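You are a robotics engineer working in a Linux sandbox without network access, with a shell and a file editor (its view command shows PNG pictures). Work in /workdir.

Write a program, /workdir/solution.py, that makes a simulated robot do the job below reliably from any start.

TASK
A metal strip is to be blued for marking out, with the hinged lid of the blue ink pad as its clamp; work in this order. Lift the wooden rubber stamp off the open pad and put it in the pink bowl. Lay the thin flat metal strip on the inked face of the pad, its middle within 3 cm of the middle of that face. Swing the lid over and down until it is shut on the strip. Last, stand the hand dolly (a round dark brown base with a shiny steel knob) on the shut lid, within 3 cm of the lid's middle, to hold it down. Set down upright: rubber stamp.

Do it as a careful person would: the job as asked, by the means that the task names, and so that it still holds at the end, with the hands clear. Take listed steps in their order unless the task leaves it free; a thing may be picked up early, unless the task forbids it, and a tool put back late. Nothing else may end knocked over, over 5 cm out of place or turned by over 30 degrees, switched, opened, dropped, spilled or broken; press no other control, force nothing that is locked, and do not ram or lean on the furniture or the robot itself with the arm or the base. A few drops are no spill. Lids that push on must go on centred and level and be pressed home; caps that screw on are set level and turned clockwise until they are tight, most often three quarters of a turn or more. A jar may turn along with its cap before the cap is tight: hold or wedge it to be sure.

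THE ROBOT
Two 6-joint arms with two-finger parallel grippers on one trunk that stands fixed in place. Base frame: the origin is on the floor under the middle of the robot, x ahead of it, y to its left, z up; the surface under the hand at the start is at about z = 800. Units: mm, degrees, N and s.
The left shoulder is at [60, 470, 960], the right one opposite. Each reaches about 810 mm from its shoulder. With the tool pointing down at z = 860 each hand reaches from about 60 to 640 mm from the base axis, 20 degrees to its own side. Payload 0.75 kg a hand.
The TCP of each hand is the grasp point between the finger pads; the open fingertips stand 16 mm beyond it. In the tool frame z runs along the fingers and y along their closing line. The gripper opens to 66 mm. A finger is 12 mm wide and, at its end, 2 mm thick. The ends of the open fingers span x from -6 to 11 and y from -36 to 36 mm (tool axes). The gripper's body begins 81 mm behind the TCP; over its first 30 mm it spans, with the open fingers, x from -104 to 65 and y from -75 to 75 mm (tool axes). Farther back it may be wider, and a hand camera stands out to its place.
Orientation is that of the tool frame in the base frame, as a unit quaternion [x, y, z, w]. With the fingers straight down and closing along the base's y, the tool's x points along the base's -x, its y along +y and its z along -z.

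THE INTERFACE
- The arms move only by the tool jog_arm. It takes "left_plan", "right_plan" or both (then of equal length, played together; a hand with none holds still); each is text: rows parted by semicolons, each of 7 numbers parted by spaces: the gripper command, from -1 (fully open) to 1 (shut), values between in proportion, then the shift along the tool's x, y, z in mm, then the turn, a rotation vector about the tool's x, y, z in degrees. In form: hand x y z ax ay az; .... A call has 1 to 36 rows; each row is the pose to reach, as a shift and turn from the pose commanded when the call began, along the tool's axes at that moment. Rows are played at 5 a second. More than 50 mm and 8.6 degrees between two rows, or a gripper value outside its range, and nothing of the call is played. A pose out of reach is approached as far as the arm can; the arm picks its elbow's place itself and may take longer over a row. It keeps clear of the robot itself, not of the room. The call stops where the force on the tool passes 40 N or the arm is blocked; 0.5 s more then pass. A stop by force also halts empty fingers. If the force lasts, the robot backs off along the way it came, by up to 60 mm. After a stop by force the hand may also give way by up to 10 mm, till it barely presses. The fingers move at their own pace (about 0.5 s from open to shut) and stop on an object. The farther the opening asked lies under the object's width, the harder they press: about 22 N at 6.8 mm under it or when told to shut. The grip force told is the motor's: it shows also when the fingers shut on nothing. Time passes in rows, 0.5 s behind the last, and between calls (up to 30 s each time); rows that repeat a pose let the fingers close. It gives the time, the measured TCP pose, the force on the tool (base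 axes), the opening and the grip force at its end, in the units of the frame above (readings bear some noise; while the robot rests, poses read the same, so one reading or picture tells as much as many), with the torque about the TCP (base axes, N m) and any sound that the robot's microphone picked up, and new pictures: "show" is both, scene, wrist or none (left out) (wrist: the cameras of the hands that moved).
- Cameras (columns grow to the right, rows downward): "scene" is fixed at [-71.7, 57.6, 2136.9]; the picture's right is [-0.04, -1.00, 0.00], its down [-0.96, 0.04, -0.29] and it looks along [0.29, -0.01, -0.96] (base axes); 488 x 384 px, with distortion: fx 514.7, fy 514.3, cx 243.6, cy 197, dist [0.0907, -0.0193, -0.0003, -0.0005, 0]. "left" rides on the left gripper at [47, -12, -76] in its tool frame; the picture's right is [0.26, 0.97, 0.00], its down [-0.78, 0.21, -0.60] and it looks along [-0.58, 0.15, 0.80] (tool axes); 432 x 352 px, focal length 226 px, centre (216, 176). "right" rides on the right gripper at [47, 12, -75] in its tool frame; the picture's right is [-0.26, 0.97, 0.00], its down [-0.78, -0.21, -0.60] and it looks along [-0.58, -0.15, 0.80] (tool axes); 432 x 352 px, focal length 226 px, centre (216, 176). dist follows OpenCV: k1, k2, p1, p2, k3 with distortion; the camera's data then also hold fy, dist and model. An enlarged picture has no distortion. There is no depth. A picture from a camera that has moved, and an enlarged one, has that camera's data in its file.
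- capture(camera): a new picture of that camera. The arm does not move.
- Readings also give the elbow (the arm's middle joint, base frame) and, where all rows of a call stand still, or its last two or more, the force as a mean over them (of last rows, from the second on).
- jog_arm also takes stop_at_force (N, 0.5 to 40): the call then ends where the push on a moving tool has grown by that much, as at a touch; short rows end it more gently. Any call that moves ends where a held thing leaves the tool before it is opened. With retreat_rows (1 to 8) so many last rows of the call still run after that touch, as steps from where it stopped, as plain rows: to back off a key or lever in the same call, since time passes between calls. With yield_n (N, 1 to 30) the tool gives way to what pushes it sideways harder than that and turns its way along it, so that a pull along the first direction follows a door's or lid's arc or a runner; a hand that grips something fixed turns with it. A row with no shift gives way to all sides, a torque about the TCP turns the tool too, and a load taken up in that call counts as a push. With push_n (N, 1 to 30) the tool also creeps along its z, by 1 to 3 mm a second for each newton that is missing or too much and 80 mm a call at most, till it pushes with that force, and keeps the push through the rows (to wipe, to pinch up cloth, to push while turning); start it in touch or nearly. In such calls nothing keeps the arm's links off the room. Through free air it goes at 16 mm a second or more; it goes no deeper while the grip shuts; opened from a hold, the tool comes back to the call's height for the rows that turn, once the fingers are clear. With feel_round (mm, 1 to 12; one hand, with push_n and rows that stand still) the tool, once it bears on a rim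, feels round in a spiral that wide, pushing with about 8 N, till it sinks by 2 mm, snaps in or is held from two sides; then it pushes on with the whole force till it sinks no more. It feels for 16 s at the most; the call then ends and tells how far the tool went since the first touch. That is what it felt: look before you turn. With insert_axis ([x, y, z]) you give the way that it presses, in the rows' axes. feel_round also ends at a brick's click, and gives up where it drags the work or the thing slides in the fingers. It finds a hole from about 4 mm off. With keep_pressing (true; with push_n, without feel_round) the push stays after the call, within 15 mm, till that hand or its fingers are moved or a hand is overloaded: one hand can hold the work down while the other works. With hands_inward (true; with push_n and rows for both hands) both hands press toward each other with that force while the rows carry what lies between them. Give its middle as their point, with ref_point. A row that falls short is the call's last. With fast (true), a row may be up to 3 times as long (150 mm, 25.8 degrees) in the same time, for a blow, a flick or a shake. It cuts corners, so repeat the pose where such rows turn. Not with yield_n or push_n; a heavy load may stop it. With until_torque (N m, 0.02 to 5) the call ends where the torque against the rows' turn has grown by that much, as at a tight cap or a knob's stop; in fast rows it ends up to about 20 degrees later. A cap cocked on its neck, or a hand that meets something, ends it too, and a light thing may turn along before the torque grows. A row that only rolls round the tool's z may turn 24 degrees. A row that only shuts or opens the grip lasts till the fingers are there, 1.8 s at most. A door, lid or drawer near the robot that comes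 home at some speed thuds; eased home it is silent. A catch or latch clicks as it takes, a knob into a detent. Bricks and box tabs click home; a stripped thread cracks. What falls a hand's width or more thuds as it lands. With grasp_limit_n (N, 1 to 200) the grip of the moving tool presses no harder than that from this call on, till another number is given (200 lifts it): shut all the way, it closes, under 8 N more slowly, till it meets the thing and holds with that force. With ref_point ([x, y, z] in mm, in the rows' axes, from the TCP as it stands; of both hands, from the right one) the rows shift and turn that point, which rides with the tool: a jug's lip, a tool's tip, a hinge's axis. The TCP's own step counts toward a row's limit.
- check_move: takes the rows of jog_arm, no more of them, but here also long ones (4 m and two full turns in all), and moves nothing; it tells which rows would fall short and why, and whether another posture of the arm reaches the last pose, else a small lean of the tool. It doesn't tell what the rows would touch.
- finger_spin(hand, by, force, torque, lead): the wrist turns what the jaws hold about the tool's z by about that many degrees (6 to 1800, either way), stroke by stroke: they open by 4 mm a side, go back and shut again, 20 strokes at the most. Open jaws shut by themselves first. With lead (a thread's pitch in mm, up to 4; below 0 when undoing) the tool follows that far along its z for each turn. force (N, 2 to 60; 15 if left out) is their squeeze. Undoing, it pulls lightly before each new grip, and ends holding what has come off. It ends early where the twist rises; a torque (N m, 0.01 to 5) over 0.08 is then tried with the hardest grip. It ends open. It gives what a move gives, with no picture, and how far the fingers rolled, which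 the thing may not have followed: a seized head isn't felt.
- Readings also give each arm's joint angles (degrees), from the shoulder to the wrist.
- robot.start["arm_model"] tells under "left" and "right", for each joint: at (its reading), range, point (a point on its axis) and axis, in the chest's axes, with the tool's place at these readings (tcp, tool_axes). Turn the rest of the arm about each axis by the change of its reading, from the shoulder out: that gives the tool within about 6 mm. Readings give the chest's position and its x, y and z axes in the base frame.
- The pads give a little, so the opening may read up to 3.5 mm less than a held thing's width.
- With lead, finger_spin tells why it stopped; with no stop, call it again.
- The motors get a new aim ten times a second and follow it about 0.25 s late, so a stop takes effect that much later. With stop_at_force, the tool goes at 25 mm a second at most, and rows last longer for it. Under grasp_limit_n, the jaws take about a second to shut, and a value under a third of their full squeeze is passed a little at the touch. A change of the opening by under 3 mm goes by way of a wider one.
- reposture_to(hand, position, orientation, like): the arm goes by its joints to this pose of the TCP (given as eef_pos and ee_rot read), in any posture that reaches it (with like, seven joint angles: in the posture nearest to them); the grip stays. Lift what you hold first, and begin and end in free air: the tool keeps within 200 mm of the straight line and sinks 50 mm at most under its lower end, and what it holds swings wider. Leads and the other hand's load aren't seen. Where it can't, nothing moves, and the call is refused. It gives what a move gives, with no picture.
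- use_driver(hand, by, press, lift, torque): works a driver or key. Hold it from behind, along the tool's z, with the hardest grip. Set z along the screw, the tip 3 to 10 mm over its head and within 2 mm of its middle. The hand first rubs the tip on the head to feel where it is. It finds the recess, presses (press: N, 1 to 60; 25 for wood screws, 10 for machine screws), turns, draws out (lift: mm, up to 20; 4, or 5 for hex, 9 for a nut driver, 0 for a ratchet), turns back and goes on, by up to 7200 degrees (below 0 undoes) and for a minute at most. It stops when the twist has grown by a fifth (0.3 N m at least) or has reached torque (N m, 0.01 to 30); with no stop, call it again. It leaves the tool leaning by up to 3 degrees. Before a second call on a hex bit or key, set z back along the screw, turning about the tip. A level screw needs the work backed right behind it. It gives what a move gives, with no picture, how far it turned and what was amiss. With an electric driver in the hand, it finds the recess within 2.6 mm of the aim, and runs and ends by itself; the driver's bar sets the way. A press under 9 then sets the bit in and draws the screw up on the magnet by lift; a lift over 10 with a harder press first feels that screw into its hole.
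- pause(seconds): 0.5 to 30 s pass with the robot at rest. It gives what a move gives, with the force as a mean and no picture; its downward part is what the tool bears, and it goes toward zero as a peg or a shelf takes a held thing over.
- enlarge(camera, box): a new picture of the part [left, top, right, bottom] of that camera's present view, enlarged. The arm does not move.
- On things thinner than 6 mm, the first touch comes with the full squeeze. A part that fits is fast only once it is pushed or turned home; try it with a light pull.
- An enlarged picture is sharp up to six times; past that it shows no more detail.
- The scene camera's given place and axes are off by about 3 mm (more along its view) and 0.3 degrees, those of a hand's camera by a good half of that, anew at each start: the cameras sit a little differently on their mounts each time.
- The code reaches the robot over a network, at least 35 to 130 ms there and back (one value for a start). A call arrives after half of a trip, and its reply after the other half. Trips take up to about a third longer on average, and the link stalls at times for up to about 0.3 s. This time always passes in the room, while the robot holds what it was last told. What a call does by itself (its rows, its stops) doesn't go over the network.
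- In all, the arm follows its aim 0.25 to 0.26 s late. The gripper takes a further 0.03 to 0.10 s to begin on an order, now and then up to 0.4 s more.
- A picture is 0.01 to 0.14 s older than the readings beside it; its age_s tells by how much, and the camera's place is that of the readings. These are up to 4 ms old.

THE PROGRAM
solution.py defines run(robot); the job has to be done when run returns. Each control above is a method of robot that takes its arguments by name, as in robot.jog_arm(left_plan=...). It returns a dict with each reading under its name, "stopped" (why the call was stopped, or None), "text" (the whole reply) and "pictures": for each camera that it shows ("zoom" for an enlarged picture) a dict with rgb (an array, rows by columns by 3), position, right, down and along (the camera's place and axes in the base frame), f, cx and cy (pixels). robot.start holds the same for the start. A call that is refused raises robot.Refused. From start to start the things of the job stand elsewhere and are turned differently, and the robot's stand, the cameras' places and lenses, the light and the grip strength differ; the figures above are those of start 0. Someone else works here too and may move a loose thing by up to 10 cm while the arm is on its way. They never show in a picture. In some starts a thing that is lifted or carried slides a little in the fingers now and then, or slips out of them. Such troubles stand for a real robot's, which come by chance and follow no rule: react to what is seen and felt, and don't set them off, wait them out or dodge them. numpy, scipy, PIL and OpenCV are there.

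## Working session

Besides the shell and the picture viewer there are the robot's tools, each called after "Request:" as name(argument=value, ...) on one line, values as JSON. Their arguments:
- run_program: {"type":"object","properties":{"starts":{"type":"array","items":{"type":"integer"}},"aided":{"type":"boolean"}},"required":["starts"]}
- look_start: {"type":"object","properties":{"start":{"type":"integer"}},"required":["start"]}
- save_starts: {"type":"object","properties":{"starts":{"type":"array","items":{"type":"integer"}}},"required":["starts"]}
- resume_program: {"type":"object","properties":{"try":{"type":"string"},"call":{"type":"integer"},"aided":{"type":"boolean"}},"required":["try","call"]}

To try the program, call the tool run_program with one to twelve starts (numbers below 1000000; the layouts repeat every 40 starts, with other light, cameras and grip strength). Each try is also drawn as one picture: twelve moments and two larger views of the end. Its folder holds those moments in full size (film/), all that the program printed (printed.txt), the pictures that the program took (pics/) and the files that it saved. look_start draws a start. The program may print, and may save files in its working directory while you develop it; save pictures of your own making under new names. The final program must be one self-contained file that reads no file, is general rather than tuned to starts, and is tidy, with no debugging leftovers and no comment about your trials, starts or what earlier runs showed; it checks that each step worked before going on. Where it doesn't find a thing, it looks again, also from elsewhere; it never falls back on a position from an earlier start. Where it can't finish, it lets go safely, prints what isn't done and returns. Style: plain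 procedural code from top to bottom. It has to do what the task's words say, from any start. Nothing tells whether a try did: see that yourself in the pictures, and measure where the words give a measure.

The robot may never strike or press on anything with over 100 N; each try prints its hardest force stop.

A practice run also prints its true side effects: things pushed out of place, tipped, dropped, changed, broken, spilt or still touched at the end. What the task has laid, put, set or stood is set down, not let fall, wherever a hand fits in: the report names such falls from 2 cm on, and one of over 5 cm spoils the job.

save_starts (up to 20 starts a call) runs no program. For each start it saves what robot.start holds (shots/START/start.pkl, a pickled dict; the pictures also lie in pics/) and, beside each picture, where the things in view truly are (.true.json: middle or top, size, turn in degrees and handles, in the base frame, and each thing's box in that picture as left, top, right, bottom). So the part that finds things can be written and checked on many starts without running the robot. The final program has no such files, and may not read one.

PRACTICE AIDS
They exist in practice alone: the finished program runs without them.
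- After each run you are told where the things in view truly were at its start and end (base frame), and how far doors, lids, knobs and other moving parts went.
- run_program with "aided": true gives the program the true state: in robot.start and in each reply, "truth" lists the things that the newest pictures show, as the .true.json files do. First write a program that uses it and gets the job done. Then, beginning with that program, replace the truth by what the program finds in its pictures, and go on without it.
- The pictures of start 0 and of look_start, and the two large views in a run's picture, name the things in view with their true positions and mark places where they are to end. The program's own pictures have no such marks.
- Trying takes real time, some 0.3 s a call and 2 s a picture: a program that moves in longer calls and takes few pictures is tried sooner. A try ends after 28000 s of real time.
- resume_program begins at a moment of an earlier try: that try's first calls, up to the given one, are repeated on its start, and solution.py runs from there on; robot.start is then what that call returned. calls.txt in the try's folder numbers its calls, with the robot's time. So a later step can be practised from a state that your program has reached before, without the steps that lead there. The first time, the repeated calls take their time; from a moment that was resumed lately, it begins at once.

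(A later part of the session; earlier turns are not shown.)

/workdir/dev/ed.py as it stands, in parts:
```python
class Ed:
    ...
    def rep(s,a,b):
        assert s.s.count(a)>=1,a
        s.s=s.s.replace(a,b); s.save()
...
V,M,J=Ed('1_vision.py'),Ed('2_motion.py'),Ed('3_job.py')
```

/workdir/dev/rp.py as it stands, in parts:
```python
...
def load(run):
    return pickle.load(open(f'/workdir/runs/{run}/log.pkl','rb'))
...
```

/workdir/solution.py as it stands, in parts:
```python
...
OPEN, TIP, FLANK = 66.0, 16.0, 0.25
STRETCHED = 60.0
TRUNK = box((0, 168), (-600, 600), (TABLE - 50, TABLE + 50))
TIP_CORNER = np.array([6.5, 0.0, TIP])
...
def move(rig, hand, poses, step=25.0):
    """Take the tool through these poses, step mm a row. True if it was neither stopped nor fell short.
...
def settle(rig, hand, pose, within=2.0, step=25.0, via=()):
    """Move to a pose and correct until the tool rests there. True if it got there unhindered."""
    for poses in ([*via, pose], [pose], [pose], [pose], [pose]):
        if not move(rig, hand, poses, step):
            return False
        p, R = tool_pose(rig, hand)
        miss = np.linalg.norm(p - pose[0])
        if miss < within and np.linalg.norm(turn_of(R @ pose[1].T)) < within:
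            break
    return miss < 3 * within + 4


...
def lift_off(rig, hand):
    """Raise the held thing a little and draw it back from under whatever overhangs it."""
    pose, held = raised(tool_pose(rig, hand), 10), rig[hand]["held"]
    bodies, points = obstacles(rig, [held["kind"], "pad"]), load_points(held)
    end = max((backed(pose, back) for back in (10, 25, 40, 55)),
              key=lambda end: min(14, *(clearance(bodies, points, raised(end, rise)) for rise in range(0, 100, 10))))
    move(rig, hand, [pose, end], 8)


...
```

```bash
cd /workdir && sed -n 420,680p src/3_job.py; cat dev/ed.py; cat dev/build.py; cat dev/fz.py
```

```text
    return touched and still_holds(rig, hand) and np.hypot(*miss[:2]) < 12 and miss[2] < 12


def let_go(rig, hand, extra):
    """Open the fingers a little and draw the hand back."""
    set_fingers(rig, hand, min(OPEN, rig["now"][hand + "_width"] + extra), 4)
    move(rig, hand, [stand_off(tool_pose(rig, hand), 60)], 12)
    rig[hand].update(opening=OPEN, held=None)


def deliver(rig, hand, kind):
    """Set the held thing down on its base, looking for that anew if it isn't seen there. True if it rests on it."""
    before = None
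    for _ in range(3):
        base, held = rig["things"].get(BASE[kind]), rig[hand]["held"]
        if not base or not held or not plan_put(rig, hand, held, held["width"], goal_on(base, kind), base):
            break
        view = carry_to(rig, hand, goal_on(base, kind), base)
        unmoved = before and flat_distance(base["p"], before["p"]) < 5
        seen = view and (sight(view, base) or sight(close_view(rig, rig["wide"], base["p"]), base) or unmoved and base)
        before = base
        if seen and set_down(rig, hand, goal_on(seen, kind), seen):
            rig["fell"].discard(kind)
            return True
        if still_holds(rig, hand):
            survey(rig)
            check_hold(rig, hand, hand_view(rig, hand))
    return False


def put_aside(rig, hand, wished=()):
    """Set the held thing down on a wished spot, else on a free one nearby, else right under the hand."""
    held, tries = rig[hand]["held"], 0
    for spot in [*wished, *free_spots(rig, rig["wide"], tool_pose(rig, hand)[0])] if held else ():
        if tries < 3 and still_holds(rig, hand) and plan_put(rig, hand, held, held["width"], spot):
            tries += 1
            if carry_to(rig, hand, spot, None) and set_down(rig, hand, spot, None):
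                return
    if still_holds(rig, hand):
        touch_down(rig, hand, 250)


def bring(rig, kind):
    """One try at bringing a thing to its base, or to where the other hand can take it over."""
    thing, base = rig["things"][kind], rig["things"][BASE[kind]]
    plan = plan_carry(rig, thing, goal_on(base, kind), base)
    if not plan or plan["cost"] > 80 or tilt_of(thing) > 10:
        relay = plan_relay(rig, thing, goal_on(base, kind), base)
        plan = relay if relay and tilt_of(thing) > 10 else cheapest([plan, relay])
    if not plan:
        return
    hand = plan["hand"]
    if pick(rig, thing, plan):
        lift_off(rig, hand)
        if tilt_of(thing) > 10:
            let_hang(rig, hand, plan["goal"])
        check_hold(rig, hand, hand_view(rig, hand))
        if plan.get("relay"):
            put_aside(rig, hand, [plan["goal"]])
        elif not deliver(rig, hand, kind):
            put_aside(rig, hand)
    else:
        rig["failed"].append((kind, holding_pose(thing, plan["held"])[1]))
    let_go(rig, hand, RELEASE[kind])


# ---------------------------------------------------------------- the lid

TAB = np.array([-LID_LENGTH - TAB_LENGTH, 0.0, LID_THICK])
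# Points of the lid's free edge by which it can be hooked, with a price for each: its tab and its corners.
CATCHES = [(0, TAB), *[(15, np.array([-LID_LENGTH, aside, LID_THICK])) for aside in (-38, 38)]]


def slope_of(pad, direction):
    """The angle of the lid at which it is parallel to a direction that points down along it."""
    local = direction @ pad["R"]
    return np.degrees(np.arctan2(-local[2], local[0]))


def hook_path(pad, R, catch):
    """Poses in which the open fingers straddle the lid's edge, and the far one draws the lid upright.

    That finger rises along the edge as it goes; a level pull would drag the light pad over the table.
    The near finger keeps well clear of the lid's inner face, where a slight touch would open it flat.
    """
    parallel = slope_of(pad, R[:, 2])
    along, outward = (pad["R"] @ turn([0, parallel, 0])).T[[0, 2]]
    tip = R @ [2.5, OPEN / 2 * np.sign(R[:, 1] @ outward), TIP]
    across = np.radians(np.clip(pad["lid"] - parallel, 10, 90))
    overlap = np.clip(((OPEN - 3) * np.cos(across) - LID_THICK - 10) / np.sin(across), 9, 26)
    overlap = min(overlap, (on_lid(pad, catch)[2] - TABLE - 6) / -along[2])
    swing = np.clip(pad["lid"] - 85, 15, 35)
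    stages = [(0, -20, 12), (0, 4, 10), (0, overlap, 3), (swing / 2, (overlap + 9) / 2, 0), (swing, 9, 0)]
    return [(on_lid(pad, catch, pad["lid"] - by) + along * past + outward * gap - tip, R) for by, past, gap in stages]


def push_pose(pad, R, angle, overlap, gap):
    """The pose in which the shut fingers reach overlap mm past the lid's tab, gap mm off it."""
    flank = R @ [-FLANK, 0, 1]
    parallel = slope_of(pad, flank)
    along = turn([0, min(angle - parallel, 0), 0]) @ (flank @ pad["R"])
    outward = turn([0, min(angle, parallel), 0]) @ UP
    return on_lid(pad, TAB, angle) + pad["R"] @ (along * overlap + outward * gap) - R @ TIP_CORNER, R


def push_path(pad, R):
    """Poses in which the shut fingers get behind the lid's tab and follow it down to just above the pad."""
    behind = [push_pose(pad, R, pad["lid"], 18, gap) for gap in (16, 4)]
    return [stand_off(behind[0], 25), *behind] + [
        push_pose(pad, R, pad["lid"] * (1 - share) + min(5, pad["lid"]) * share, 16 + 10 * share, 0)
        for share in np.linspace(0.1, 1, 10)]


def stroke_path(pad, plan):
    return push_path(pad, plan["R"]) if plan["catch"] is None else hook_path(pad, plan["R"], plan["catch"])


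def plan_lid(rig):
    """The hand, its axes and the point to hook, if any, for the next stroke; the fingers as steep as can be."""
    pad, bodies = rig["things"]["pad"], obstacles(rig, ["pad", "lid", "strip"])
    hooking = pad["lid"] > UPRIGHT
    plans = []
    for hand in HANDS:
        for lean in range(0, 64, 4):
            for aside in range(-96, 97, 12) if lean else [0]:
                z = tool_axes(azimuth_to(rig, hand, pad["p"]) + aside, lean)[:, 2]
                square = unit(np.cross(pad["R"][:, 1], z))
                if hooking:
                    across = pad["lid"] - slope_of(pad, z)
                    cost = 2 * max(0.0, across - 40) + lean ** 2 / 70 if across < 80 else np.inf
                    plans += [{"cost": cost + price, "hand": hand, "R": np.c_[np.cross(y, z), y, z], "catch": catch}
                              for y in (square, -square) for price, catch in CATCHES]
                else:
                    cost = max(0.0, 90 - slope_of(pad, z)) / 2 + lean ** 2 / 70
                    plans += [{"cost": cost, "hand": hand, "R": np.c_[square, np.cross(z, square), z], "catch": None}]
    best, points = None, gripper_points(OPEN if hooking else 0)
    for plan in sorted(plans, key=lambda plan: plan["cost"]):
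        if plan["cost"] >= (best["cost"] if best else np.inf):
            break
        path = stroke_path(pad, plan)
        plan["cost"] += strain(rig[plan["hand"]], path[:3] + path[:2:-3]) + shyness(rig, "lid", plan["R"])
        if np.isfinite(plan["cost"]):
            plan["cost"] += crowding(min(clearance(bodies, points, pose) for pose in path[::2]))
            best = cheapest([best, plan])
    return best


def face_lid(rig):
    """Plan a stroke and bring its hand near; plan anew if that hand sees the lid at another angle."""
    for _ in range(3):
        plan, pad = plan_lid(rig), rig["things"]["pad"]
        if not plan:
            break
        hand, start = plan["hand"], backed(stroke_path(pad, plan)[0], 50)
        note("lid", plan["catch"], hand, plan["cost"], "z", plan["R"][:, 2] * 100, "x", plan["R"][:, 0] * 100, slope_of(pad, plan["R"][:, 2]), TRUTH())
        seen = approach(rig, hand, start) and sight(hand_view(rig, hand), pad, any_lid=True)
        if not seen:
            rig["failed"].append(("lid", plan["R"]))
            break
        rig["things"]["pad"] = seen
        if abs(seen["lid"] - pad["lid"]) < 10:
            return plan
        park(rig, hand)
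    return None


def swing_lid(rig):
    """One stroke toward shutting the lid: hook it upright, or push it down from there."""
    plan = face_lid(rig)
    if not plan:
        return
    pad, hand, pushing = rig["things"]["pad"], plan["hand"], plan["catch"] is None
    if pushing:
        set_fingers(rig, hand, 0.0)
    path = stroke_path(pad, plan)
    went = settle(rig, hand, path[1], 2.5, 10, path[:1])
    if went:
        path = stroke_path(sight(hand_view(rig, hand), pad) or pad, plan)
        if pushing:
            went = settle(rig, hand, path[2], 1.5, 4) and move(rig, hand, path[3:], 4)
        else:
            went = move(rig, hand, path[2:], 2.5)
    pressed = went and pushing and touch_down(rig, hand, 18)
    note("  end", went, pressed, tool_pose(rig, hand)[0] - path[-1][0], TRUTH())
    if not went:
        rig["failed"].append(("lid", plan["R"]))
    move(rig, hand, [(stand_off if pushing else backed)(tool_pose(rig, hand), 50)], 12)
    rig[hand]["opening"] = OPEN
    if pressed:
        set_fingers(rig, hand, OPEN)
        seen = sight(hand_view(rig, hand), dict(pad, lid=0.0), any_lid=True)
        rig["done"]["lid"] = not seen or seen["lid"] < SHUT


# ---------------------------------------------------------------- the job

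MOST_TRIES = 12
STEPS = {"stamp": "the stamp does not stand in the bowl", "strip": "the strip does not lie on the pad",
         "lid": "the lid is not shut", "dolly": "the dolly does not stand on the lid"}


def steps_left(rig):
    """The steps that are not done, in their order. Where a thing is out of sight, its last verdict stands."""
    pad, bowl, stamp, strip, dolly = (rig["things"].get(kind) for kind in KINDS)
    done = rig["done"]
    if stamp and bowl:
        done["stamp"] = flat_distance(stamp["p"], bowl["p"]) < 30 and tilt_of(stamp) < 10
    if strip and pad:
        margin = 4 if done.get("strip") else 0
        corners = np.abs((points_of(strip) - pad["p"]) @ pad["R"])[:, :2]
        done["strip"] = flat_distance(strip["p"], pad["p"]) < 22 + margin and (corners - margin < (35, 54)).all()
    if pad:
        weighted = dolly and flat_distance(dolly["p"], pad["p"]) < 45
        done["lid"] = done.get("lid") and (pad["lid"] < AJAR or weighted)
    if dolly and pad:
        done["dolly"] = flat_distance(dolly["p"], pad["p"]) < 20 and tilt_of(dolly) < 10
    return [step for step in STEPS if not done.get(step) or step in rig["fell"]]


def try_step(rig, step):
    """Make sure of the things that the step needs, have one go at it and look at the outcome."""
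    needed = ["pad"] if step == "lid" else [BASE[step], step]
    for kind in needed:
        if rig["things"].get(kind, {"match": 0})["match"] < SURE_MATCH:
            look_around(rig, kind)
    if step not in steps_left(rig):
        return
    if all(kind in rig["things"] for kind in needed):
        if step == "lid":
            swing_lid(rig)
        else:
            bring(rig, step)
    survey(rig)


def free_hands(rig):
    """Set down whatever is held and take both hands out of the way."""
    for hand in HANDS:
        if rig[hand]["held"]:
            put_aside(rig, hand)
            let_go(rig, hand, 10)
        park(rig, hand)


def run(robot):
    rig = make_rig(robot)
    tries = dict.fromkeys(STEPS, 0)
    survey(rig)
    while (left := steps_left(rig)) and tries[left[0]] < MOST_TRIES:
        tries[left[0]] += 1
        note("STEP", left[0], tries[left[0]], "clock", rig["now"]["clock"])
        try:
            try_step(rig, left[0])
        except robot.Refused as refusal:
            print("A call was refused:", refusal)
            free_hands(rig)
            survey(rig)
        if tries[left[0]] > MOST_TRIES / 2:
            rig["fell"].discard(left[0])
    for step in left:
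        print("Not done:", STEPS[step])
class Ed:
    def __init__(s,p): s.p='/workdir/src/'+p; s.s=open(s.p).read()
    def rep(s,a,b):
        assert s.s.count(a)>=1,a
        s.s=s.s.replace(a,b); s.save()
    def span(s,a,b,new):
        i=s.s.index(a); j=s.s.index(b,i) if b else len(s.s); s.s=s.s[:i]+new+s.s[j:]; s.save()
    def save(s): open(s.p,'w').write(s.s)
V,M,J=Ed('1_vision.py'),Ed('2_motion.py'),Ed('3_job.py')
import ast,glob,re,sys
src=''.join(open(f).read() for f in sorted(glob.glob('/workdir/src/[1-9]*.py')))
lines=[l for l in src.split('\n') if not l.strip().startswith('note(')]
src='\n'.join(lines)
tree=ast.parse(src)
out=sys.argv[1] if len(sys.argv)>1 else '/workdir/solution.py'
open(out,'w').write(src)
for i,l in enumerate(lines,1):
    if len(l)>120: print('long',i,len(l),l.strip()[:60])
    if 'note(' in l or 'TRUTH' in l: print('debug',i,l)
names=[n for n in ast.walk(tree) if isinstance(n,ast.Name)]
loaded={n.id for n in names if isinstance(n.ctx,ast.Load)}
for n in tree.body:
    if isinstance(n,ast.FunctionDef):
        if n.name not in loaded and n.name!='run': print('unused function',n.name)
        st={m.id for m in ast.walk(n) if isinstance(m,ast.Name) and isinstance(m.ctx,ast.Store)}|{a.arg for a in n.args.args}
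        ld={m.id for m in ast.walk(n) if isinstance(m,ast.Name) and isinstance(m.ctx,ast.Load)}
        for v in st-ld-{'_'}: print('unused local',n.name,v)
    elif isinstance(n,ast.Assign):
        for m in ast.walk(n):
            if isinstance(m,ast.Name) and isinstance(m.ctx,ast.Store) and m.id not in loaded: print('unused global',m.id)
import builtins
defined={n.name for n in ast.walk(tree) if isinstance(n,ast.FunctionDef)}|{n.id for n in names if isinstance(n.ctx,ast.Store)}|{a.arg for a in ast.walk(tree) if isinstance(a,ast.arg)}|{(a.asname or a.name) for a in ast.walk(tree) if isinstance(a,ast.alias)}|{h.name for h in ast.walk(tree) if isinstance(h,ast.ExceptHandler)}
print('undefined',loaded-defined-set(dir(builtins)))
print(len(lines),'lines')
exec(open('dev/rp.py').read())
rows=[]
for d in sorted(sum((glob.glob(f'runs/{a}_*') for a in sys.argv[1:]),[])):
    try: log=load(d[5:])
    except Exception: continue
    for i in range(2,len(log)-1):
        n,k,o=log[i]
        # the reading before a hand picture: the end of a move or of a settle
        if n=='jog_arm' and log[i+1][0]=='capture' and log[i+1][1].get('camera')!='scene':
            h='left' if 'left_plan' in k else 'right'
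            rows.append((o[h+'_wrist_force'][2],o[h+'_joint angles'][3],o[h+'_joint angles'][5],o[h+'_eef_pos'][2],o[h+'_width'],d[5:],i))
rows.sort(reverse=True)
print(len(rows),np.percentile([r[0] for r in rows],(0,1,50,90,99,99.9,100)))
for r in rows[:16]: print('Fz %.1f elbow %.0f wrist %.0f z %.0f width %.0f %s %d'%r)
```

```bash
cd /workdir && ls runs | tail -30; ls runs/*start315* ; cat runs/*start315*/calls.txt | tail -90 | cut -c1-260
```

```text
059_start296
060_start300
060_start301
060_start302
060_start303
060_start304
060_start305
060_start306
060_start307
060_start308
060_start309
060_start310
060_start311
061_start312
061_start313
061_start314
061_start315
061_start316
061_start317
061_start318
061_start319
061_start322
061_start326
061_start329
061_start338
062_start315
063_start315
064_start315
065_start313
065_start315
runs/061_start315:
calls.txt
film
film.png
pics
printed.txt
solution.py

runs/062_start315:
calls.txt
film
film.png
pics
printed.txt
solution.py

runs/063_start315:
calls.txt
film
film.png
pics
printed.txt
solution.py

runs/064_start315:
calls.txt
film
film.png
pics
printed.txt
solution.py

runs/065_start315:
all.py
calls.txt
debug.txt
film
film.png
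log.pkl
pics
printed.txt
rec.pkl
solution.py
52 69.3 s jog_arm
53 69.4 s capture
54 71.3 s jog_arm
55 72.1 s jog_arm
56 72.9 s jog_arm
57 73.7 s jog_arm
58 74.6 s jog_arm
59 75.4 s jog_arm
60 76.2 s jog_arm
61 78.5 s jog_arm
62 80.0 s jog_arm
63 84.1 s jog_arm
64 84.2 s capture
65 84.7 s enlarge
66 85.0 s enlarge
67 85.5 s enlarge
68 86.2 s enlarge
69 87.0 s capture
70 91.7 s jog_arm
71 91.8 s capture
72 93.0 s jog_arm
73 93.1 s capture
74 96.1 s jog_arm
75 96.9 s jog_arm
76 97.0 s capture
77 103.9 s jog_arm
78 105.3 s jog_arm
79 105.4 s capture
80 107.0 s jog_arm
81 112.0 s jog_arm
82 112.1 s capture
83 112.7 s enlarge
84 113.0 s enlarge
85 113.5 s enlarge
86 114.2 s enlarge
87 114.7 s capture
88 118.9 s jog_arm
89 119.0 s capture
90 120.4 s jog_arm
91 120.5 s capture
92 122.7 s jog_arm
93 125.1 s jog_arm
94 125.9 s jog_arm
95 126.0 s capture
96 127.9 s jog_arm
97 133.9 s jog_arm
98 134.7 s jog_arm
99 135.5 s jog_arm
100 136.3 s jog_arm
101 137.1 s jog_arm
102 137.2 s capture
103 138.8 s jog_arm
104 141.0 s jog_arm
105 141.1 s capture
106 145.6 s jog_arm
107 145.7 s capture
108 146.2 s enlarge
109 146.5 s enlarge
110 147.0 s enlarge
111 147.4 s enlarge
112 151.7 s jog_arm
113 151.8 s capture
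114 153.5 s jog_arm
115 153.6 s capture
116 156.6 s jog_arm
117 157.4 s jog_arm
118 158.2 s jog_arm
119 158.3 s capture
120 160.8 s jog_arm
121 162.2 s jog_arm
122 162.3 s capture
123 166.9 s jog_arm
124 167.0 s capture
125 167.6 s enlarge
126 169.1 s jog_arm
127 169.8 s jog_arm
128 170.7 s jog_arm
129 171.4 s jog_arm
130 172.2 s jog_arm
131 173.0 s jog_arm
132 173.8 s jog_arm
133 174.6 s jog_arm
134 175.4 s jog_arm
135 177.6 s jog_arm
136 179.2 s jog_arm
137 183.4 s jog_arm
138 183.5 s capture
139 184.0 s enlarge
140 184.4 s enlarge
141 184.8 s enlarge
```

```bash
cd /workdir && cat dev/rp.py dev/use.sh dev/tl.py; cat runs/065_start315/debug.txt | tail -30; python - <<'E'
exec(open('dev/rp.py').read())
log=load('065_start315')
for i,(n,k,o) in enumerate(log):
    if i>=108 and n=='jog_arm':
        h='left' if 'left_plan' in k else 'right'
        print(i,h,len(k[h+'_plan'].split(';')),np.round(o[h+'_eef_pos']),np.round(o[h+'_wrist_force']),round(o[h+'_width'],1),o['stopped'])
E
```

```text
"""offline helpers: load a run, rebuild views"""
import pickle,glob,sys,types,json
for f in sorted(glob.glob('/workdir/src/*.py')): exec(open(f).read())
np.set_printoptions(suppress=True,linewidth=200,precision=1)
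def load(run):
    return pickle.load(open(f'/workdir/runs/{run}/log.pkl','rb'))
def pics(log):
    return [(i,c,o['pictures'][c]) for i,(n,k,o) in enumerate(log) if n in('capture','enlarge') for c in o['pictures']]
def build_map(log,upto=10**9):
    m=np.zeros(MAP_GRID.shape[:2],np.float32); tint=None
    for i,c,p in pics(log):
        if i>upto: break
        if c=='scene' and tint is None: tint=make_view(p)['tint']
        if c=='zoom':
            g,v=grain_seen(make_view(p,tint)); m[v]=g[v]
    return m
def draw(view,things=(),lines=(),scale=2,crop=None,gamma=0.7):
    im=cv2.resize((255*(view['rgb'][:,:,::-1]/255.)**gamma).astype(np.uint8),None,fx=scale,fy=scale,interpolation=cv2.INTER_CUBIC)
    P=lambda pts:((project(view,np.array(pts,float))+0.5)*scale-0.5).round().astype(np.int32)
    for t in things:
        for _,pts in parts_of(t): cv2.polylines(im,[cv2.convexHull(P(pts))],True,(0,255,0),1)
    for pts,col in lines:
        q=P(pts)
        if len(q)==8:
            for a in range(8):
                for b in (1,2,4):
                    if not a&b: cv2.line(im,tuple(map(int,q[a])),tuple(map(int,q[a|b])),col,1)
        else:
            for a in q: cv2.circle(im,tuple(map(int,a)),2,col,-1)
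    if crop is not None:
        c=P([crop[0]])[0]; w,h=crop[1:]; im=cv2.getRectSubPix(im,(w,h),(float(c[0]),float(c[1])))
    return im
def recs(run,what):
    """recorded views or sightings with their views rebuilt by the present code"""
    log=load(run); out=[]
    for r in pickle.load(open(f'/workdir/runs/{run}/rec.pkl','rb')):
        if r['what']==what:
            r['pic']=list(log[r['i']][2]['pictures'].items())[0]; r['run']=run
            r['first']=[q for q in pics(log) if q[1]==r['pic'][0]][0][2]; out.append(r)
    return out
def rebuild(r):
    v=make_view(r['pic'][1],make_view(r['first'])['tint']); v.update({k:r['view'][k] for k in ('p','R','fingers','located')}); return v
COL={'wood':(120,170,210),'blue':(255,60,0),'brown':(20,40,140),'orange':(0,140,255),'pink':(220,150,255),'steel':(255,255,255),'black':(0,0,0)}
def classes(v): return sum(v['is'][k][...,None]*np.array(c,float) for k,c in COL.items()).astype(np.uint8)
def montage(ims,cols,size=None):
    ims=[cv2.resize(i,size,interpolation=cv2.INTER_AREA) if size else i for i in ims]
    while len(ims)%cols: ims.append(ims[0]*0)
    cv2.imwrite('/workdir/dev/a.png',np.vstack([np.hstack(ims[i:i+cols]) for i in range(0,len(ims),cols)]))
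def tru(o,name):
    T=o.get('truth')
    if not T: return None
    T=T['things'] if isinstance(T,dict) and 'things' in T else T
    if isinstance(T,dict): T=[t for v in T.values() for t in (v['things'] if isinstance(v,dict) else v)]
    return ([tuple(t.get(a) for a in ('centre','yaw','tilt','now')) for t in T if t['name']==name or name in('stamp','offcut','dolly') and name in t['name']] or [None])[0]
#!/bin/bash
# use.sh 'python prefix' [extra file]: make solution.py a dev stub
python3 - "$1" "$2" <<'PY'
import sys
extra=sys.argv[1]+'\n'+(open('/workdir/dev/'+sys.argv[2]).read() if sys.argv[2] else '')
open('/workdir/solution.py','w').write("import sys\nsys.path.insert(0,'/workdir/dev')\nimport harness\ndef run(robot):\n    harness.go(robot,%r)\n"%extra)
PY
exec(open('dev/rp.py').read())
import time
L=lambda R:int(round(np.degrees(np.arccos(np.clip(-R[2,2],-1,1)))))
for s in range(40):
    S=pickle.load(open(f'shots/{s}/start.pkl','rb')); T={t['name']:t.get('centre',t.get('top')) for t in json.load(open(f'shots/{s}/pics/000_scene.true.json'))['things']}
    rig=make_rig(types.SimpleNamespace(start=S)); t0=time.time(); th=rig['things']
    for k,n,z in (('pad','ink pad',800),('dolly','hand dolly',800),('bowl','pink bowl',800)):
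        if n in T: th[k]=make_thing(k,[*T[n][:2],z],lid=120.6*(k=='pad'))
    o=f'{s:2d} {th["pad"]["p"][:2]}'; show=False
    for lid in (121,130,170):
        th['pad']['lid']=lid; p=plan_lid(rig)
        o+=' | None' if not p else f" | {p['hand'][0]} c{p['cost']:3.0f} lean{L(p['R'])} across{lid-slope_of(th['pad'],p['R'][:,2]):.0f} y{p['catch'][1]:.0f}"
        show|=lid==121 and (p['cost']>25 or p['catch'][1]!=0)
    if show: print(o,f'{time.time()-t0:.1f}s')
  sight pad [ 0.4 -0.6 -0.2] [0.  0.  0.3] 0.76 85.55 83.96
  locate left 106 [0.  0.  0.1] [-3.3 -6.3  5.7] [-2.2 -1.8  2. ]
  sight pad [ 0.3  1.5 -1. ] [ 0.   0.  -0.1] 0.82 83.96 84.12
  end True True [ 1.3 -0.7 -1.2] ([541.0, 50.0, 806.0], -90.0, 0, 1.1)
  locate left 131 [-0.   0.1 -0.3] [-4.2 -7.6  5.5] [-2.5 -1.6  1.7]
  sight pad [-1.   1.5 -0.9] [-0.   0.  -0.7] 0.95 0.0 1.89
  scene pad [537.7  53.2 800. ] 0.0 0.0 1.0
  scene bowl [ 657.1 -150.8  800. ] 0.0 0.0 0.94
  scene stamp [ 657.9 -150.1  804. ] -22.8 0.0 1.0
  scene dolly [ 442.9 -152.1  800. ] -0.0 0.0 1.0
STEP dolly 1 clock 145.6
pick dolly right 57.2 z [ 65.4  23.4 -71.9] 36.0 62.0 [537.7  53.2 819. ]
  locate right 259 [-0.8 -0.9 -0.4] [-0.8  1.1 -0.3] [ 0.3 -1.  -1.4]
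  locate right 189 [-0.3 -0.4  0.2] [-2.6  3.3  0.3] [ 1.  -0.6 -0.5]
  sight dolly [ 0.8  0.2 -0.3] [-0.  0.  0.] 0.73
  locate right 104 [ 0.  -0.1 -0.1] [-3.9  4.2 -0.2] [ 1.1 -0.3 -0.1]
  sight dolly [-0.6 -0.6  0.6] [0. 0. 0.] 0.54
  miss [-1.3 -0.4  0.3]
  width 35.0 24.6
  locate right 135 [ 0.1 -0.  -0. ] [-3.5  3.9 -0.1] [ 1.1 -0.3 -0.2]
  hold [5.1 0.7 3.3] [0.6 1.4 2.1] 0.56 35.0
  locate right 181 [-0.1  0.1 -0.2] [-2.3  2.2 -1.9] [-0.  -0.  -1.6]
  hold [ 4.1 -0.1  4. ] [-2.7  1.9  0.2] 0.46 35.0
  sight pad [-2.4 -1.4 -0.1] [-0.   0.  -0.1] 0.34 0.0 0.69
  sight pad [-0.2 -0.2 -0.1] [-0.  -0.   0.1] 0.76 0.0 0.0
  touch True [ 2.1  2.2 -0.5] tilt 0.8
  scene pad [537.6  53.  800. ] 0.0 0.0 1.0
  scene bowl [ 657.1 -150.8  800. ] 0.0 0.0 0.94
  scene stamp [ 657.9 -150.   804. ] -22.7 0.0 1.0
  scene dolly [538.6  54.6 819. ] 0.0 0.0 0.9
108 right 12 [ 400. -170.  948.] [ -9. -10.   0.] 65.8 None
110 right 3 [ 398. -172.  918.] [1. 2. 5.] 65.8 None
112 right 9 [ 446. -153.  853.] [-8. -8.  5.] 61.6 None
113 right 1 [ 448. -160.  852.] [11.  9. -8.] 61.6 None
114 right 1 [ 447. -157.  854.] [ 0. -1. -8.] 61.6 None
116 right 5 [ 447. -154.  855.] [ 1.  2. -2.] 35.0 None
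117 right 4 [ 438. -159.  868.] [ 11.  10. -10.] 35.0 None
119 right 18 [540.  52. 903.] [-21. -22.  -2.] 35.0 None
122 right 3 [541.  52. 884.] [4. 4. 5.] 35.0 None
123 right 1 [541.  52. 882.] [2. 3. 5.] 35.0 None
124 right 1 [542.  52. 879.] [5. 4. 5.] 35.0 None
125 right 1 [542.  52. 877.] [4. 5. 4.] 35.0 None
126 right 1 [542.  52. 876.] [3. 3. 6.] 35.0 None
127 right 1 [542.  52. 875.] [-3. -3.  5.] 35.0 None
128 right 1 [543.  53. 875.] [4. 5. 7.] 35.0 None
129 right 1 [544.  53. 875.] [3. 5. 8.] 35.0 None
130 right 1 [544.  53. 875.] [-1.  0.  3.] 35.0 None
131 right 5 [542.  52. 871.] [4. 5. 3.] 57.0 None
132 right 5 [528.  35. 936.] [20. 20. -2.] 57.0 None
133 right 18 [ 250. -463. 1040.] [10.  1.  5.] 66.1 None
```

```bash
cd /workdir && python - <<'E'
exec(open('dev/ed.py').read())
M.rep('STRETCHED = 60.0\n','STRETCHED, BEARING = 60.0, 15.0\n')
M.rep('''    """Move to a pose and correct until the tool rests there. True if it got there unhindered."""
    for poses in ([*via, pose], [pose], [pose], [pose], [pose]):
        if not move(rig, hand, poses, step):
''','''    """Move to a pose and correct until the tool rests there. True if it got there without bearing on anything."""
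    for poses in ([*via, pose], [pose], [pose], [pose], [pose]):
        if not move(rig, hand, poses, step) or rig["now"][hand + "_wrist_force"][2] > BEARING:
''')
J.rep("    move(rig, hand, [pose, end], 8)\n","    settle(rig, hand, end, 7, 8, [pose])\n")
E
python dev/build.py && diff solution.py dev/final_v5.py; python dev/fz.py 04 05 06 2>/dev/null | head; cat dev/fz.py | head -3; ls runs/*/log.pkl | wc -l
```

```text
undefined set()
1506 lines
472c472
< STRETCHED, BEARING = 60.0, 15.0
---
> STRETCHED = 60.0
651c651
<     """Move to a pose and correct until the tool rests there. True if it got there without bearing on anything."""
---
>     """Move to a pose and correct until the tool rests there. True if it got there unhindered."""
653c653
<         if not move(rig, hand, poses, step) or rig["now"][hand + "_wrist_force"][2] > BEARING:
---
>         if not move(rig, hand, poses, step):
1203c1203
<     settle(rig, hand, end, 7, 8, [pose])
---
>     move(rig, hand, [pose, end], 8)
exec(open('dev/rp.py').read())
rows=[]
for d in sorted(sum((glob.glob(f'runs/{a}_*') for a in sys.argv[1:]),[])):
156
```

```bash
cd /workdir && python - <<'E'
exec(open('dev/rp.py').read())
rows=[]
for f in sorted(glob.glob('runs/*/log.pkl')):
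    d=f.split('/')[1]
    try: log=load(d)
    except Exception: continue
    for i,(n,k,o) in enumerate(log):
        if n=='jog_arm':
            h='left' if 'left_plan' in k else 'right'
            rows.append((o[h+'_wrist_force'][2],o[h+'_joint angles'][3],o[h+'_joint angles'][5],o[h+'_eef_pos'][2],o[h+'_width'],len(k[h+'_plan'].split(';')),d,i,str(o['stopped'])))
rows.sort(reverse=True)
print(len(rows))
print([ (t,sum(r[0]>t for r in rows)) for t in (8,10,12,15,20)])
for r in [r for r in rows if r[0]>11 and (r[3]>875 or r[5]>1)][:50]: print('Fz %.1f elbow %.0f wrist %.0f z %.0f width %.0f rows %d %s %d %s'%r)
E
```

```text
Traceback (most recent call last):
  File "<stdin>", line 7, in <module>
ValueError: too many values to unpack (expected 3)
```

Request:
run_program(starts=[315])

```text
start 315: the program ran to its end; ended at 203 s after 152 calls; force stops 0; side effects: none; picture: runs/066_start315/film.png
truly, at the start (base frame, mm): rubber stamp middle [530.0, 50.0, 851.0], turned -90.0 degrees; pink bowl top [656.0, -150.0, 804.0], turned -132.0 degrees; aluminium offcut middle [623.0, 212.0, 801.0], turned -90.0 degrees; ink pad middle [540.0, 50.0, 806.0], turned -90.0 degrees; ink pad lid middle [601.0, 50.0, 841.0], turned to 120.6 degrees (shut 0.0, open 170.0); hand dolly middle [443.0, -151.0, 831.0], turned -119.0 degrees; wood chip middle [690.0, 220.0, 802.0], turned -90.0 degrees
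truly, at the end (base frame, mm): rubber stamp middle [658.0, -149.0, 842.0], turned -108.0 degrees; ink pad middle [540.0, 54.0, 806.0], turned -90.0 degrees; ink pad lid middle [539.0, 54.0, 817.0], turned to 0.6 degrees (shut 0.0, open 170.0); hand dolly middle [538.0, 55.0, 850.0], turned -92.0 degrees; large loaf tin set middle [645.0, -500.0, 855.0], turned -90.0 degrees
truly, parts that move: ink pad lid turns from 0 (shut) to 170 (open) degrees: 120.6 at the start, 0.2 to 122 on the way, 0.6 at the end
```

```bash
cd /workdir && cat dev/ex.py; python dev/ex.py 066_start315; tail -48 runs/066_start315/calls.txt | tr '\n' ';'
```

```text
# what each survey of a try saw, and which hand worked in between
exec(open('dev/rp.py').read())
from multiprocessing import Pool
def pic(f):
    j=json.load(open(f[:-4]+'.json')); j['rgb']=cv2.imread(f)[:,:,::-1].copy(); return j
def one(d):
    fs=sorted(glob.glob(d+'/pics/*.png')); out=[d]; last={}; hands=[]; first=True
    for f in fs:
        n=f.split('/')[-1]
        if 'left' in n or 'right' in n: hands.append(n.split('_')[1][0]+n[:3])
        if 'scene' in n and not n.startswith('000'):
            w=make_view(pic(f)); s=''
            for k in KINDS:
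                if k=='strip' and last['pad']['lid']<75: continue
                t=search(w,k,last.get(k))
                if not t['match']: s+=f' {k} unseen'; continue
                o=last.get(k); last[k]=t
                if o is None or flat_distance(o['p'],t['p'])>9 or abs(o['lid']-t['lid'])>12:
                    s+=f" {k}{t['p'][:2].round().astype(int)}"+(f" lid{t['lid']:.0f}" if k=='pad' else '')+(f" tilt{tilt_of(t):.0f}" if tilt_of(t)>10 else '')+(f" m{t['match']:.1f}" if t['match']<0.7 else '')
            out.append(f"  {n[:3]} {'' if first else (hands[0]+'..'+hands[-1][1:]+' x%d'%len(hands) if hands else '-')}:{s}"); hands=[]; first=False
    return '\n'.join(out)
with Pool(2) as p: print('\n'.join(p.map(one,[glob.glob(f'runs/{a}')[-1] for a in sys.argv[1:]])))
runs/066_start315
  004 : pad[540  48] lid120 bowl[ 656 -151] stamp[529  53] strip[623 210] dolly[ 443 -152]
  038 r011..022 x5: stamp[ 659 -149]
  078 l046..065 x5: strip[538  54]
  096 l085..089 x3: pad[542  52] lid86
  125 l103..122 x4: pad[539  53] lid3
  143 r131..138 x3: dolly[ 349 -121]
  174 l149..160 x5: dolly[537  60]
105 145.5 s capture;106 145.9 s enlarge;107 146.3 s enlarge;108 146.8 s enlarge;109 147.2 s enlarge;110 151.5 s jog_arm;111 151.6 s capture;112 153.4 s jog_arm;113 153.5 s capture;114 156.2 s jog_arm;115 157.0 s jog_arm;116 157.8 s jog_arm;117 157.9 s capture;118 160.0 s jog_arm;119 161.6 s jog_arm;120 164.6 s jog_arm;121 164.7 s capture;122 165.2 s enlarge;123 165.6 s enlarge;124 166.0 s enlarge;125 166.3 s enlarge;126 171.9 s jog_arm;127 172.0 s capture;128 173.8 s jog_arm;129 173.8 s capture;130 177.0 s jog_arm;131 177.1 s capture;132 179.2 s jog_arm;133 180.7 s jog_arm;134 180.8 s capture;135 185.9 s jog_arm;136 186.0 s capture;137 187.9 s jog_arm;138 188.7 s jog_arm;139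 189.5 s jog_arm;140 190.3 s jog_arm;141 191.1 s jog_arm;142 191.9 s jog_arm;143 192.7 s jog_arm;144 193.5 s jog_arm;145 194.3 s jog_arm;146 196.3 s jog_arm;147 197.9 s jog_arm;148 201.5 s jog_arm;149 201.6 s capture;150 202.2 s enlarge;151 202.6 s enlarge;152 203.0 s enlarge;
```

View /workdir/runs/066_start315/film.png

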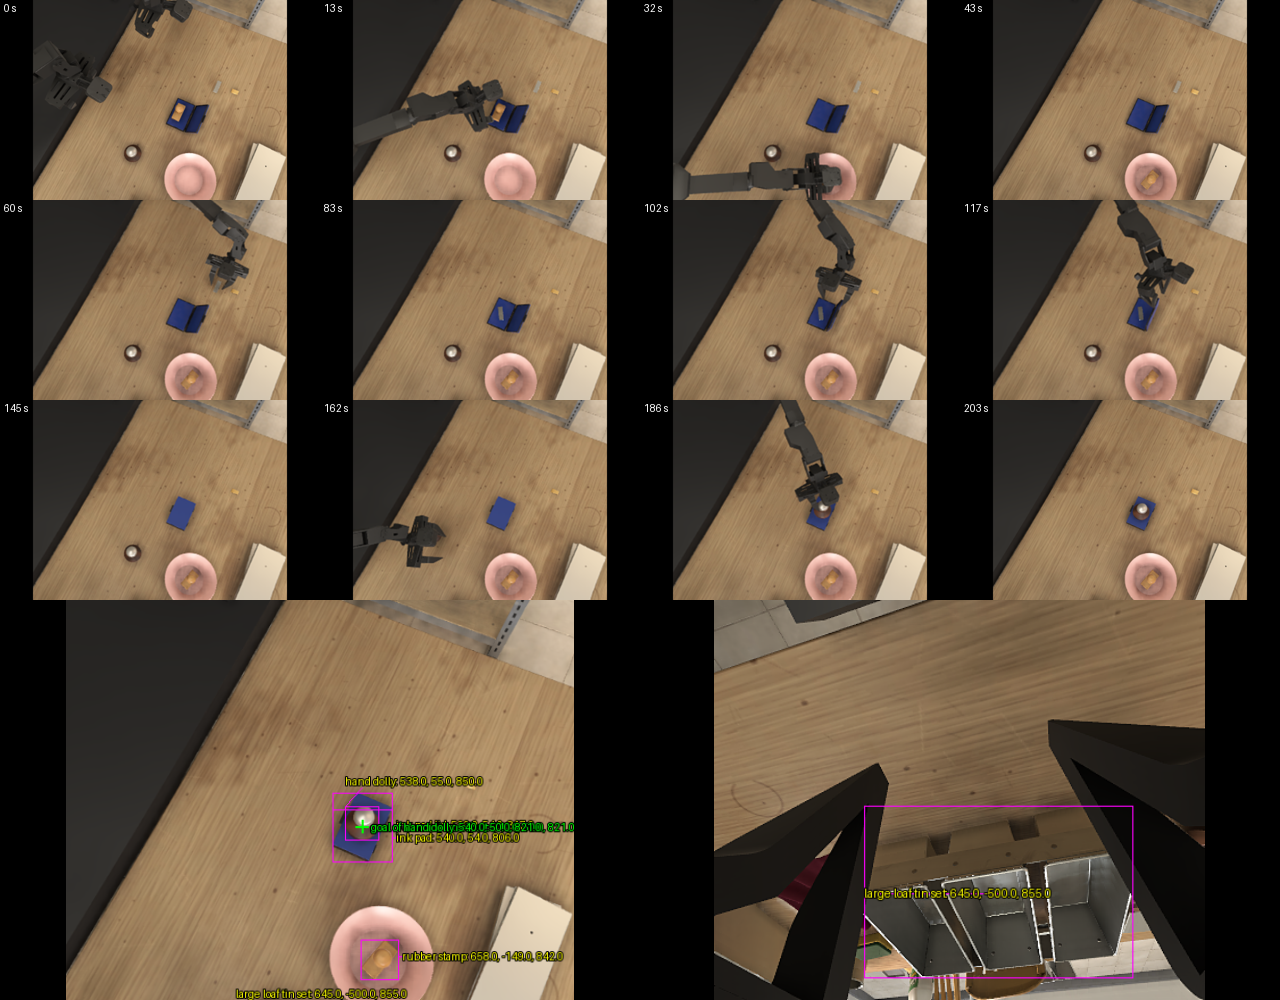

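```bash
cd /workdir && python - <<'E'
exec(open('dev/rp.py').read())
rows=[]
for f in sorted(glob.glob('runs/*/log.pkl')):
    d=f.split('/')[1]
    try: log=load(d)
    except Exception: continue
    for i,e in enumerate(log):
        n,k,o=e[:3]
        if n=='jog_arm' and isinstance(o,dict):
            h='left' if 'left_plan' in k else 'right'
            rows.append((o[h+'_wrist_force'][2],o[h+'_joint angles'][3],o[h+'_joint angles'][5],o[h+'_eef_pos'][2],o[h+'_width'],len(k[h+'_plan'].split(';')),d,i,str(o['stopped'])))
rows.sort(reverse=True)
print(len(rows))
print([ (t,sum(r[0]>t for r in rows)) for t in (8,10,12,15,20)])
for r in [r for r in rows if r[0]>11 and (r[3]>875 or r[5]>1)][:50]: print('Fz %.1f elbow %.0f wrist %.0f z %.0f width %.0f rows %d %s %d %s'%r)
E
```

```text
11739
[(8, 1026), (10, 574), (12, 345), (15, 151), (20, 39)]
Fz 24.4 elbow 64 wrist 81 z 834 width 66 rows 5 022_start65 79 None
Fz 22.3 elbow 122 wrist 44 z 816 width 15 rows 5 006_start0 43 None
Fz 21.5 elbow 30 wrist 50 z 831 width 66 rows 3 053_start246 124 None
Fz 17.9 elbow 56 wrist 85 z 832 width 23 rows 5 032_start221 106 None
Fz 17.6 elbow 32 wrist 47 z 831 width 64 rows 3 053_start246 128 None
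Fz 16.8 elbow 54 wrist 87 z 883 width 27 rows 1 045_start246 151 None
Fz 15.7 elbow 131 wrist 40 z 816 width 15 rows 5 034_start225 70 None
Fz 15.7 elbow 54 wrist 88 z 884 width 27 rows 1 045_start246 150 None
Fz 15.7 elbow 34 wrist 46 z 832 width 64 rows 3 053_start246 125 None
Fz 14.8 elbow 53 wrist 88 z 885 width 27 rows 1 045_start246 148 None
Fz 14.2 elbow 64 wrist 83 z 834 width 66 rows 2 023_start65 189 None
Fz 14.0 elbow 53 wrist 88 z 885 width 27 rows 1 045_start246 149 None
Fz 13.7 elbow 83 wrist 62 z 817 width 15 rows 5 006_start3 41 None
Fz 13.5 elbow 77 wrist 68 z 834 width 0 rows 28 034_start224 116 None
Fz 13.4 elbow 60 wrist 72 z 816 width 15 rows 5 012_start5 27 None
Fz 12.8 elbow 53 wrist 88 z 887 width 27 rows 6 045_start246 147 None
Fz 12.4 elbow 74 wrist 59 z 819 width 62 rows 10 034_start209 196 None
Fz 12.3 elbow 58 wrist 69 z 846 width 54 rows 2 034_start203 82 None
Fz 12.1 elbow 130 wrist 40 z 816 width 15 rows 5 024_start105 52 None
Fz 12.0 elbow 116 wrist 48 z 816 width 15 rows 5 034_start224 65 None
Fz 11.9 elbow 34 wrist 48 z 832 width 66 rows 10 053_start246 123 None
Fz 11.7 elbow 95 wrist 52 z 816 width 15 rows 5 032_start213 48 None
Fz 11.3 elbow 56 wrist 85 z 832 width 15 rows 14 032_start221 98 None
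Fz 11.1 elbow 124 wrist 41 z 850 width 34 rows 5 053_start264 116 None
```

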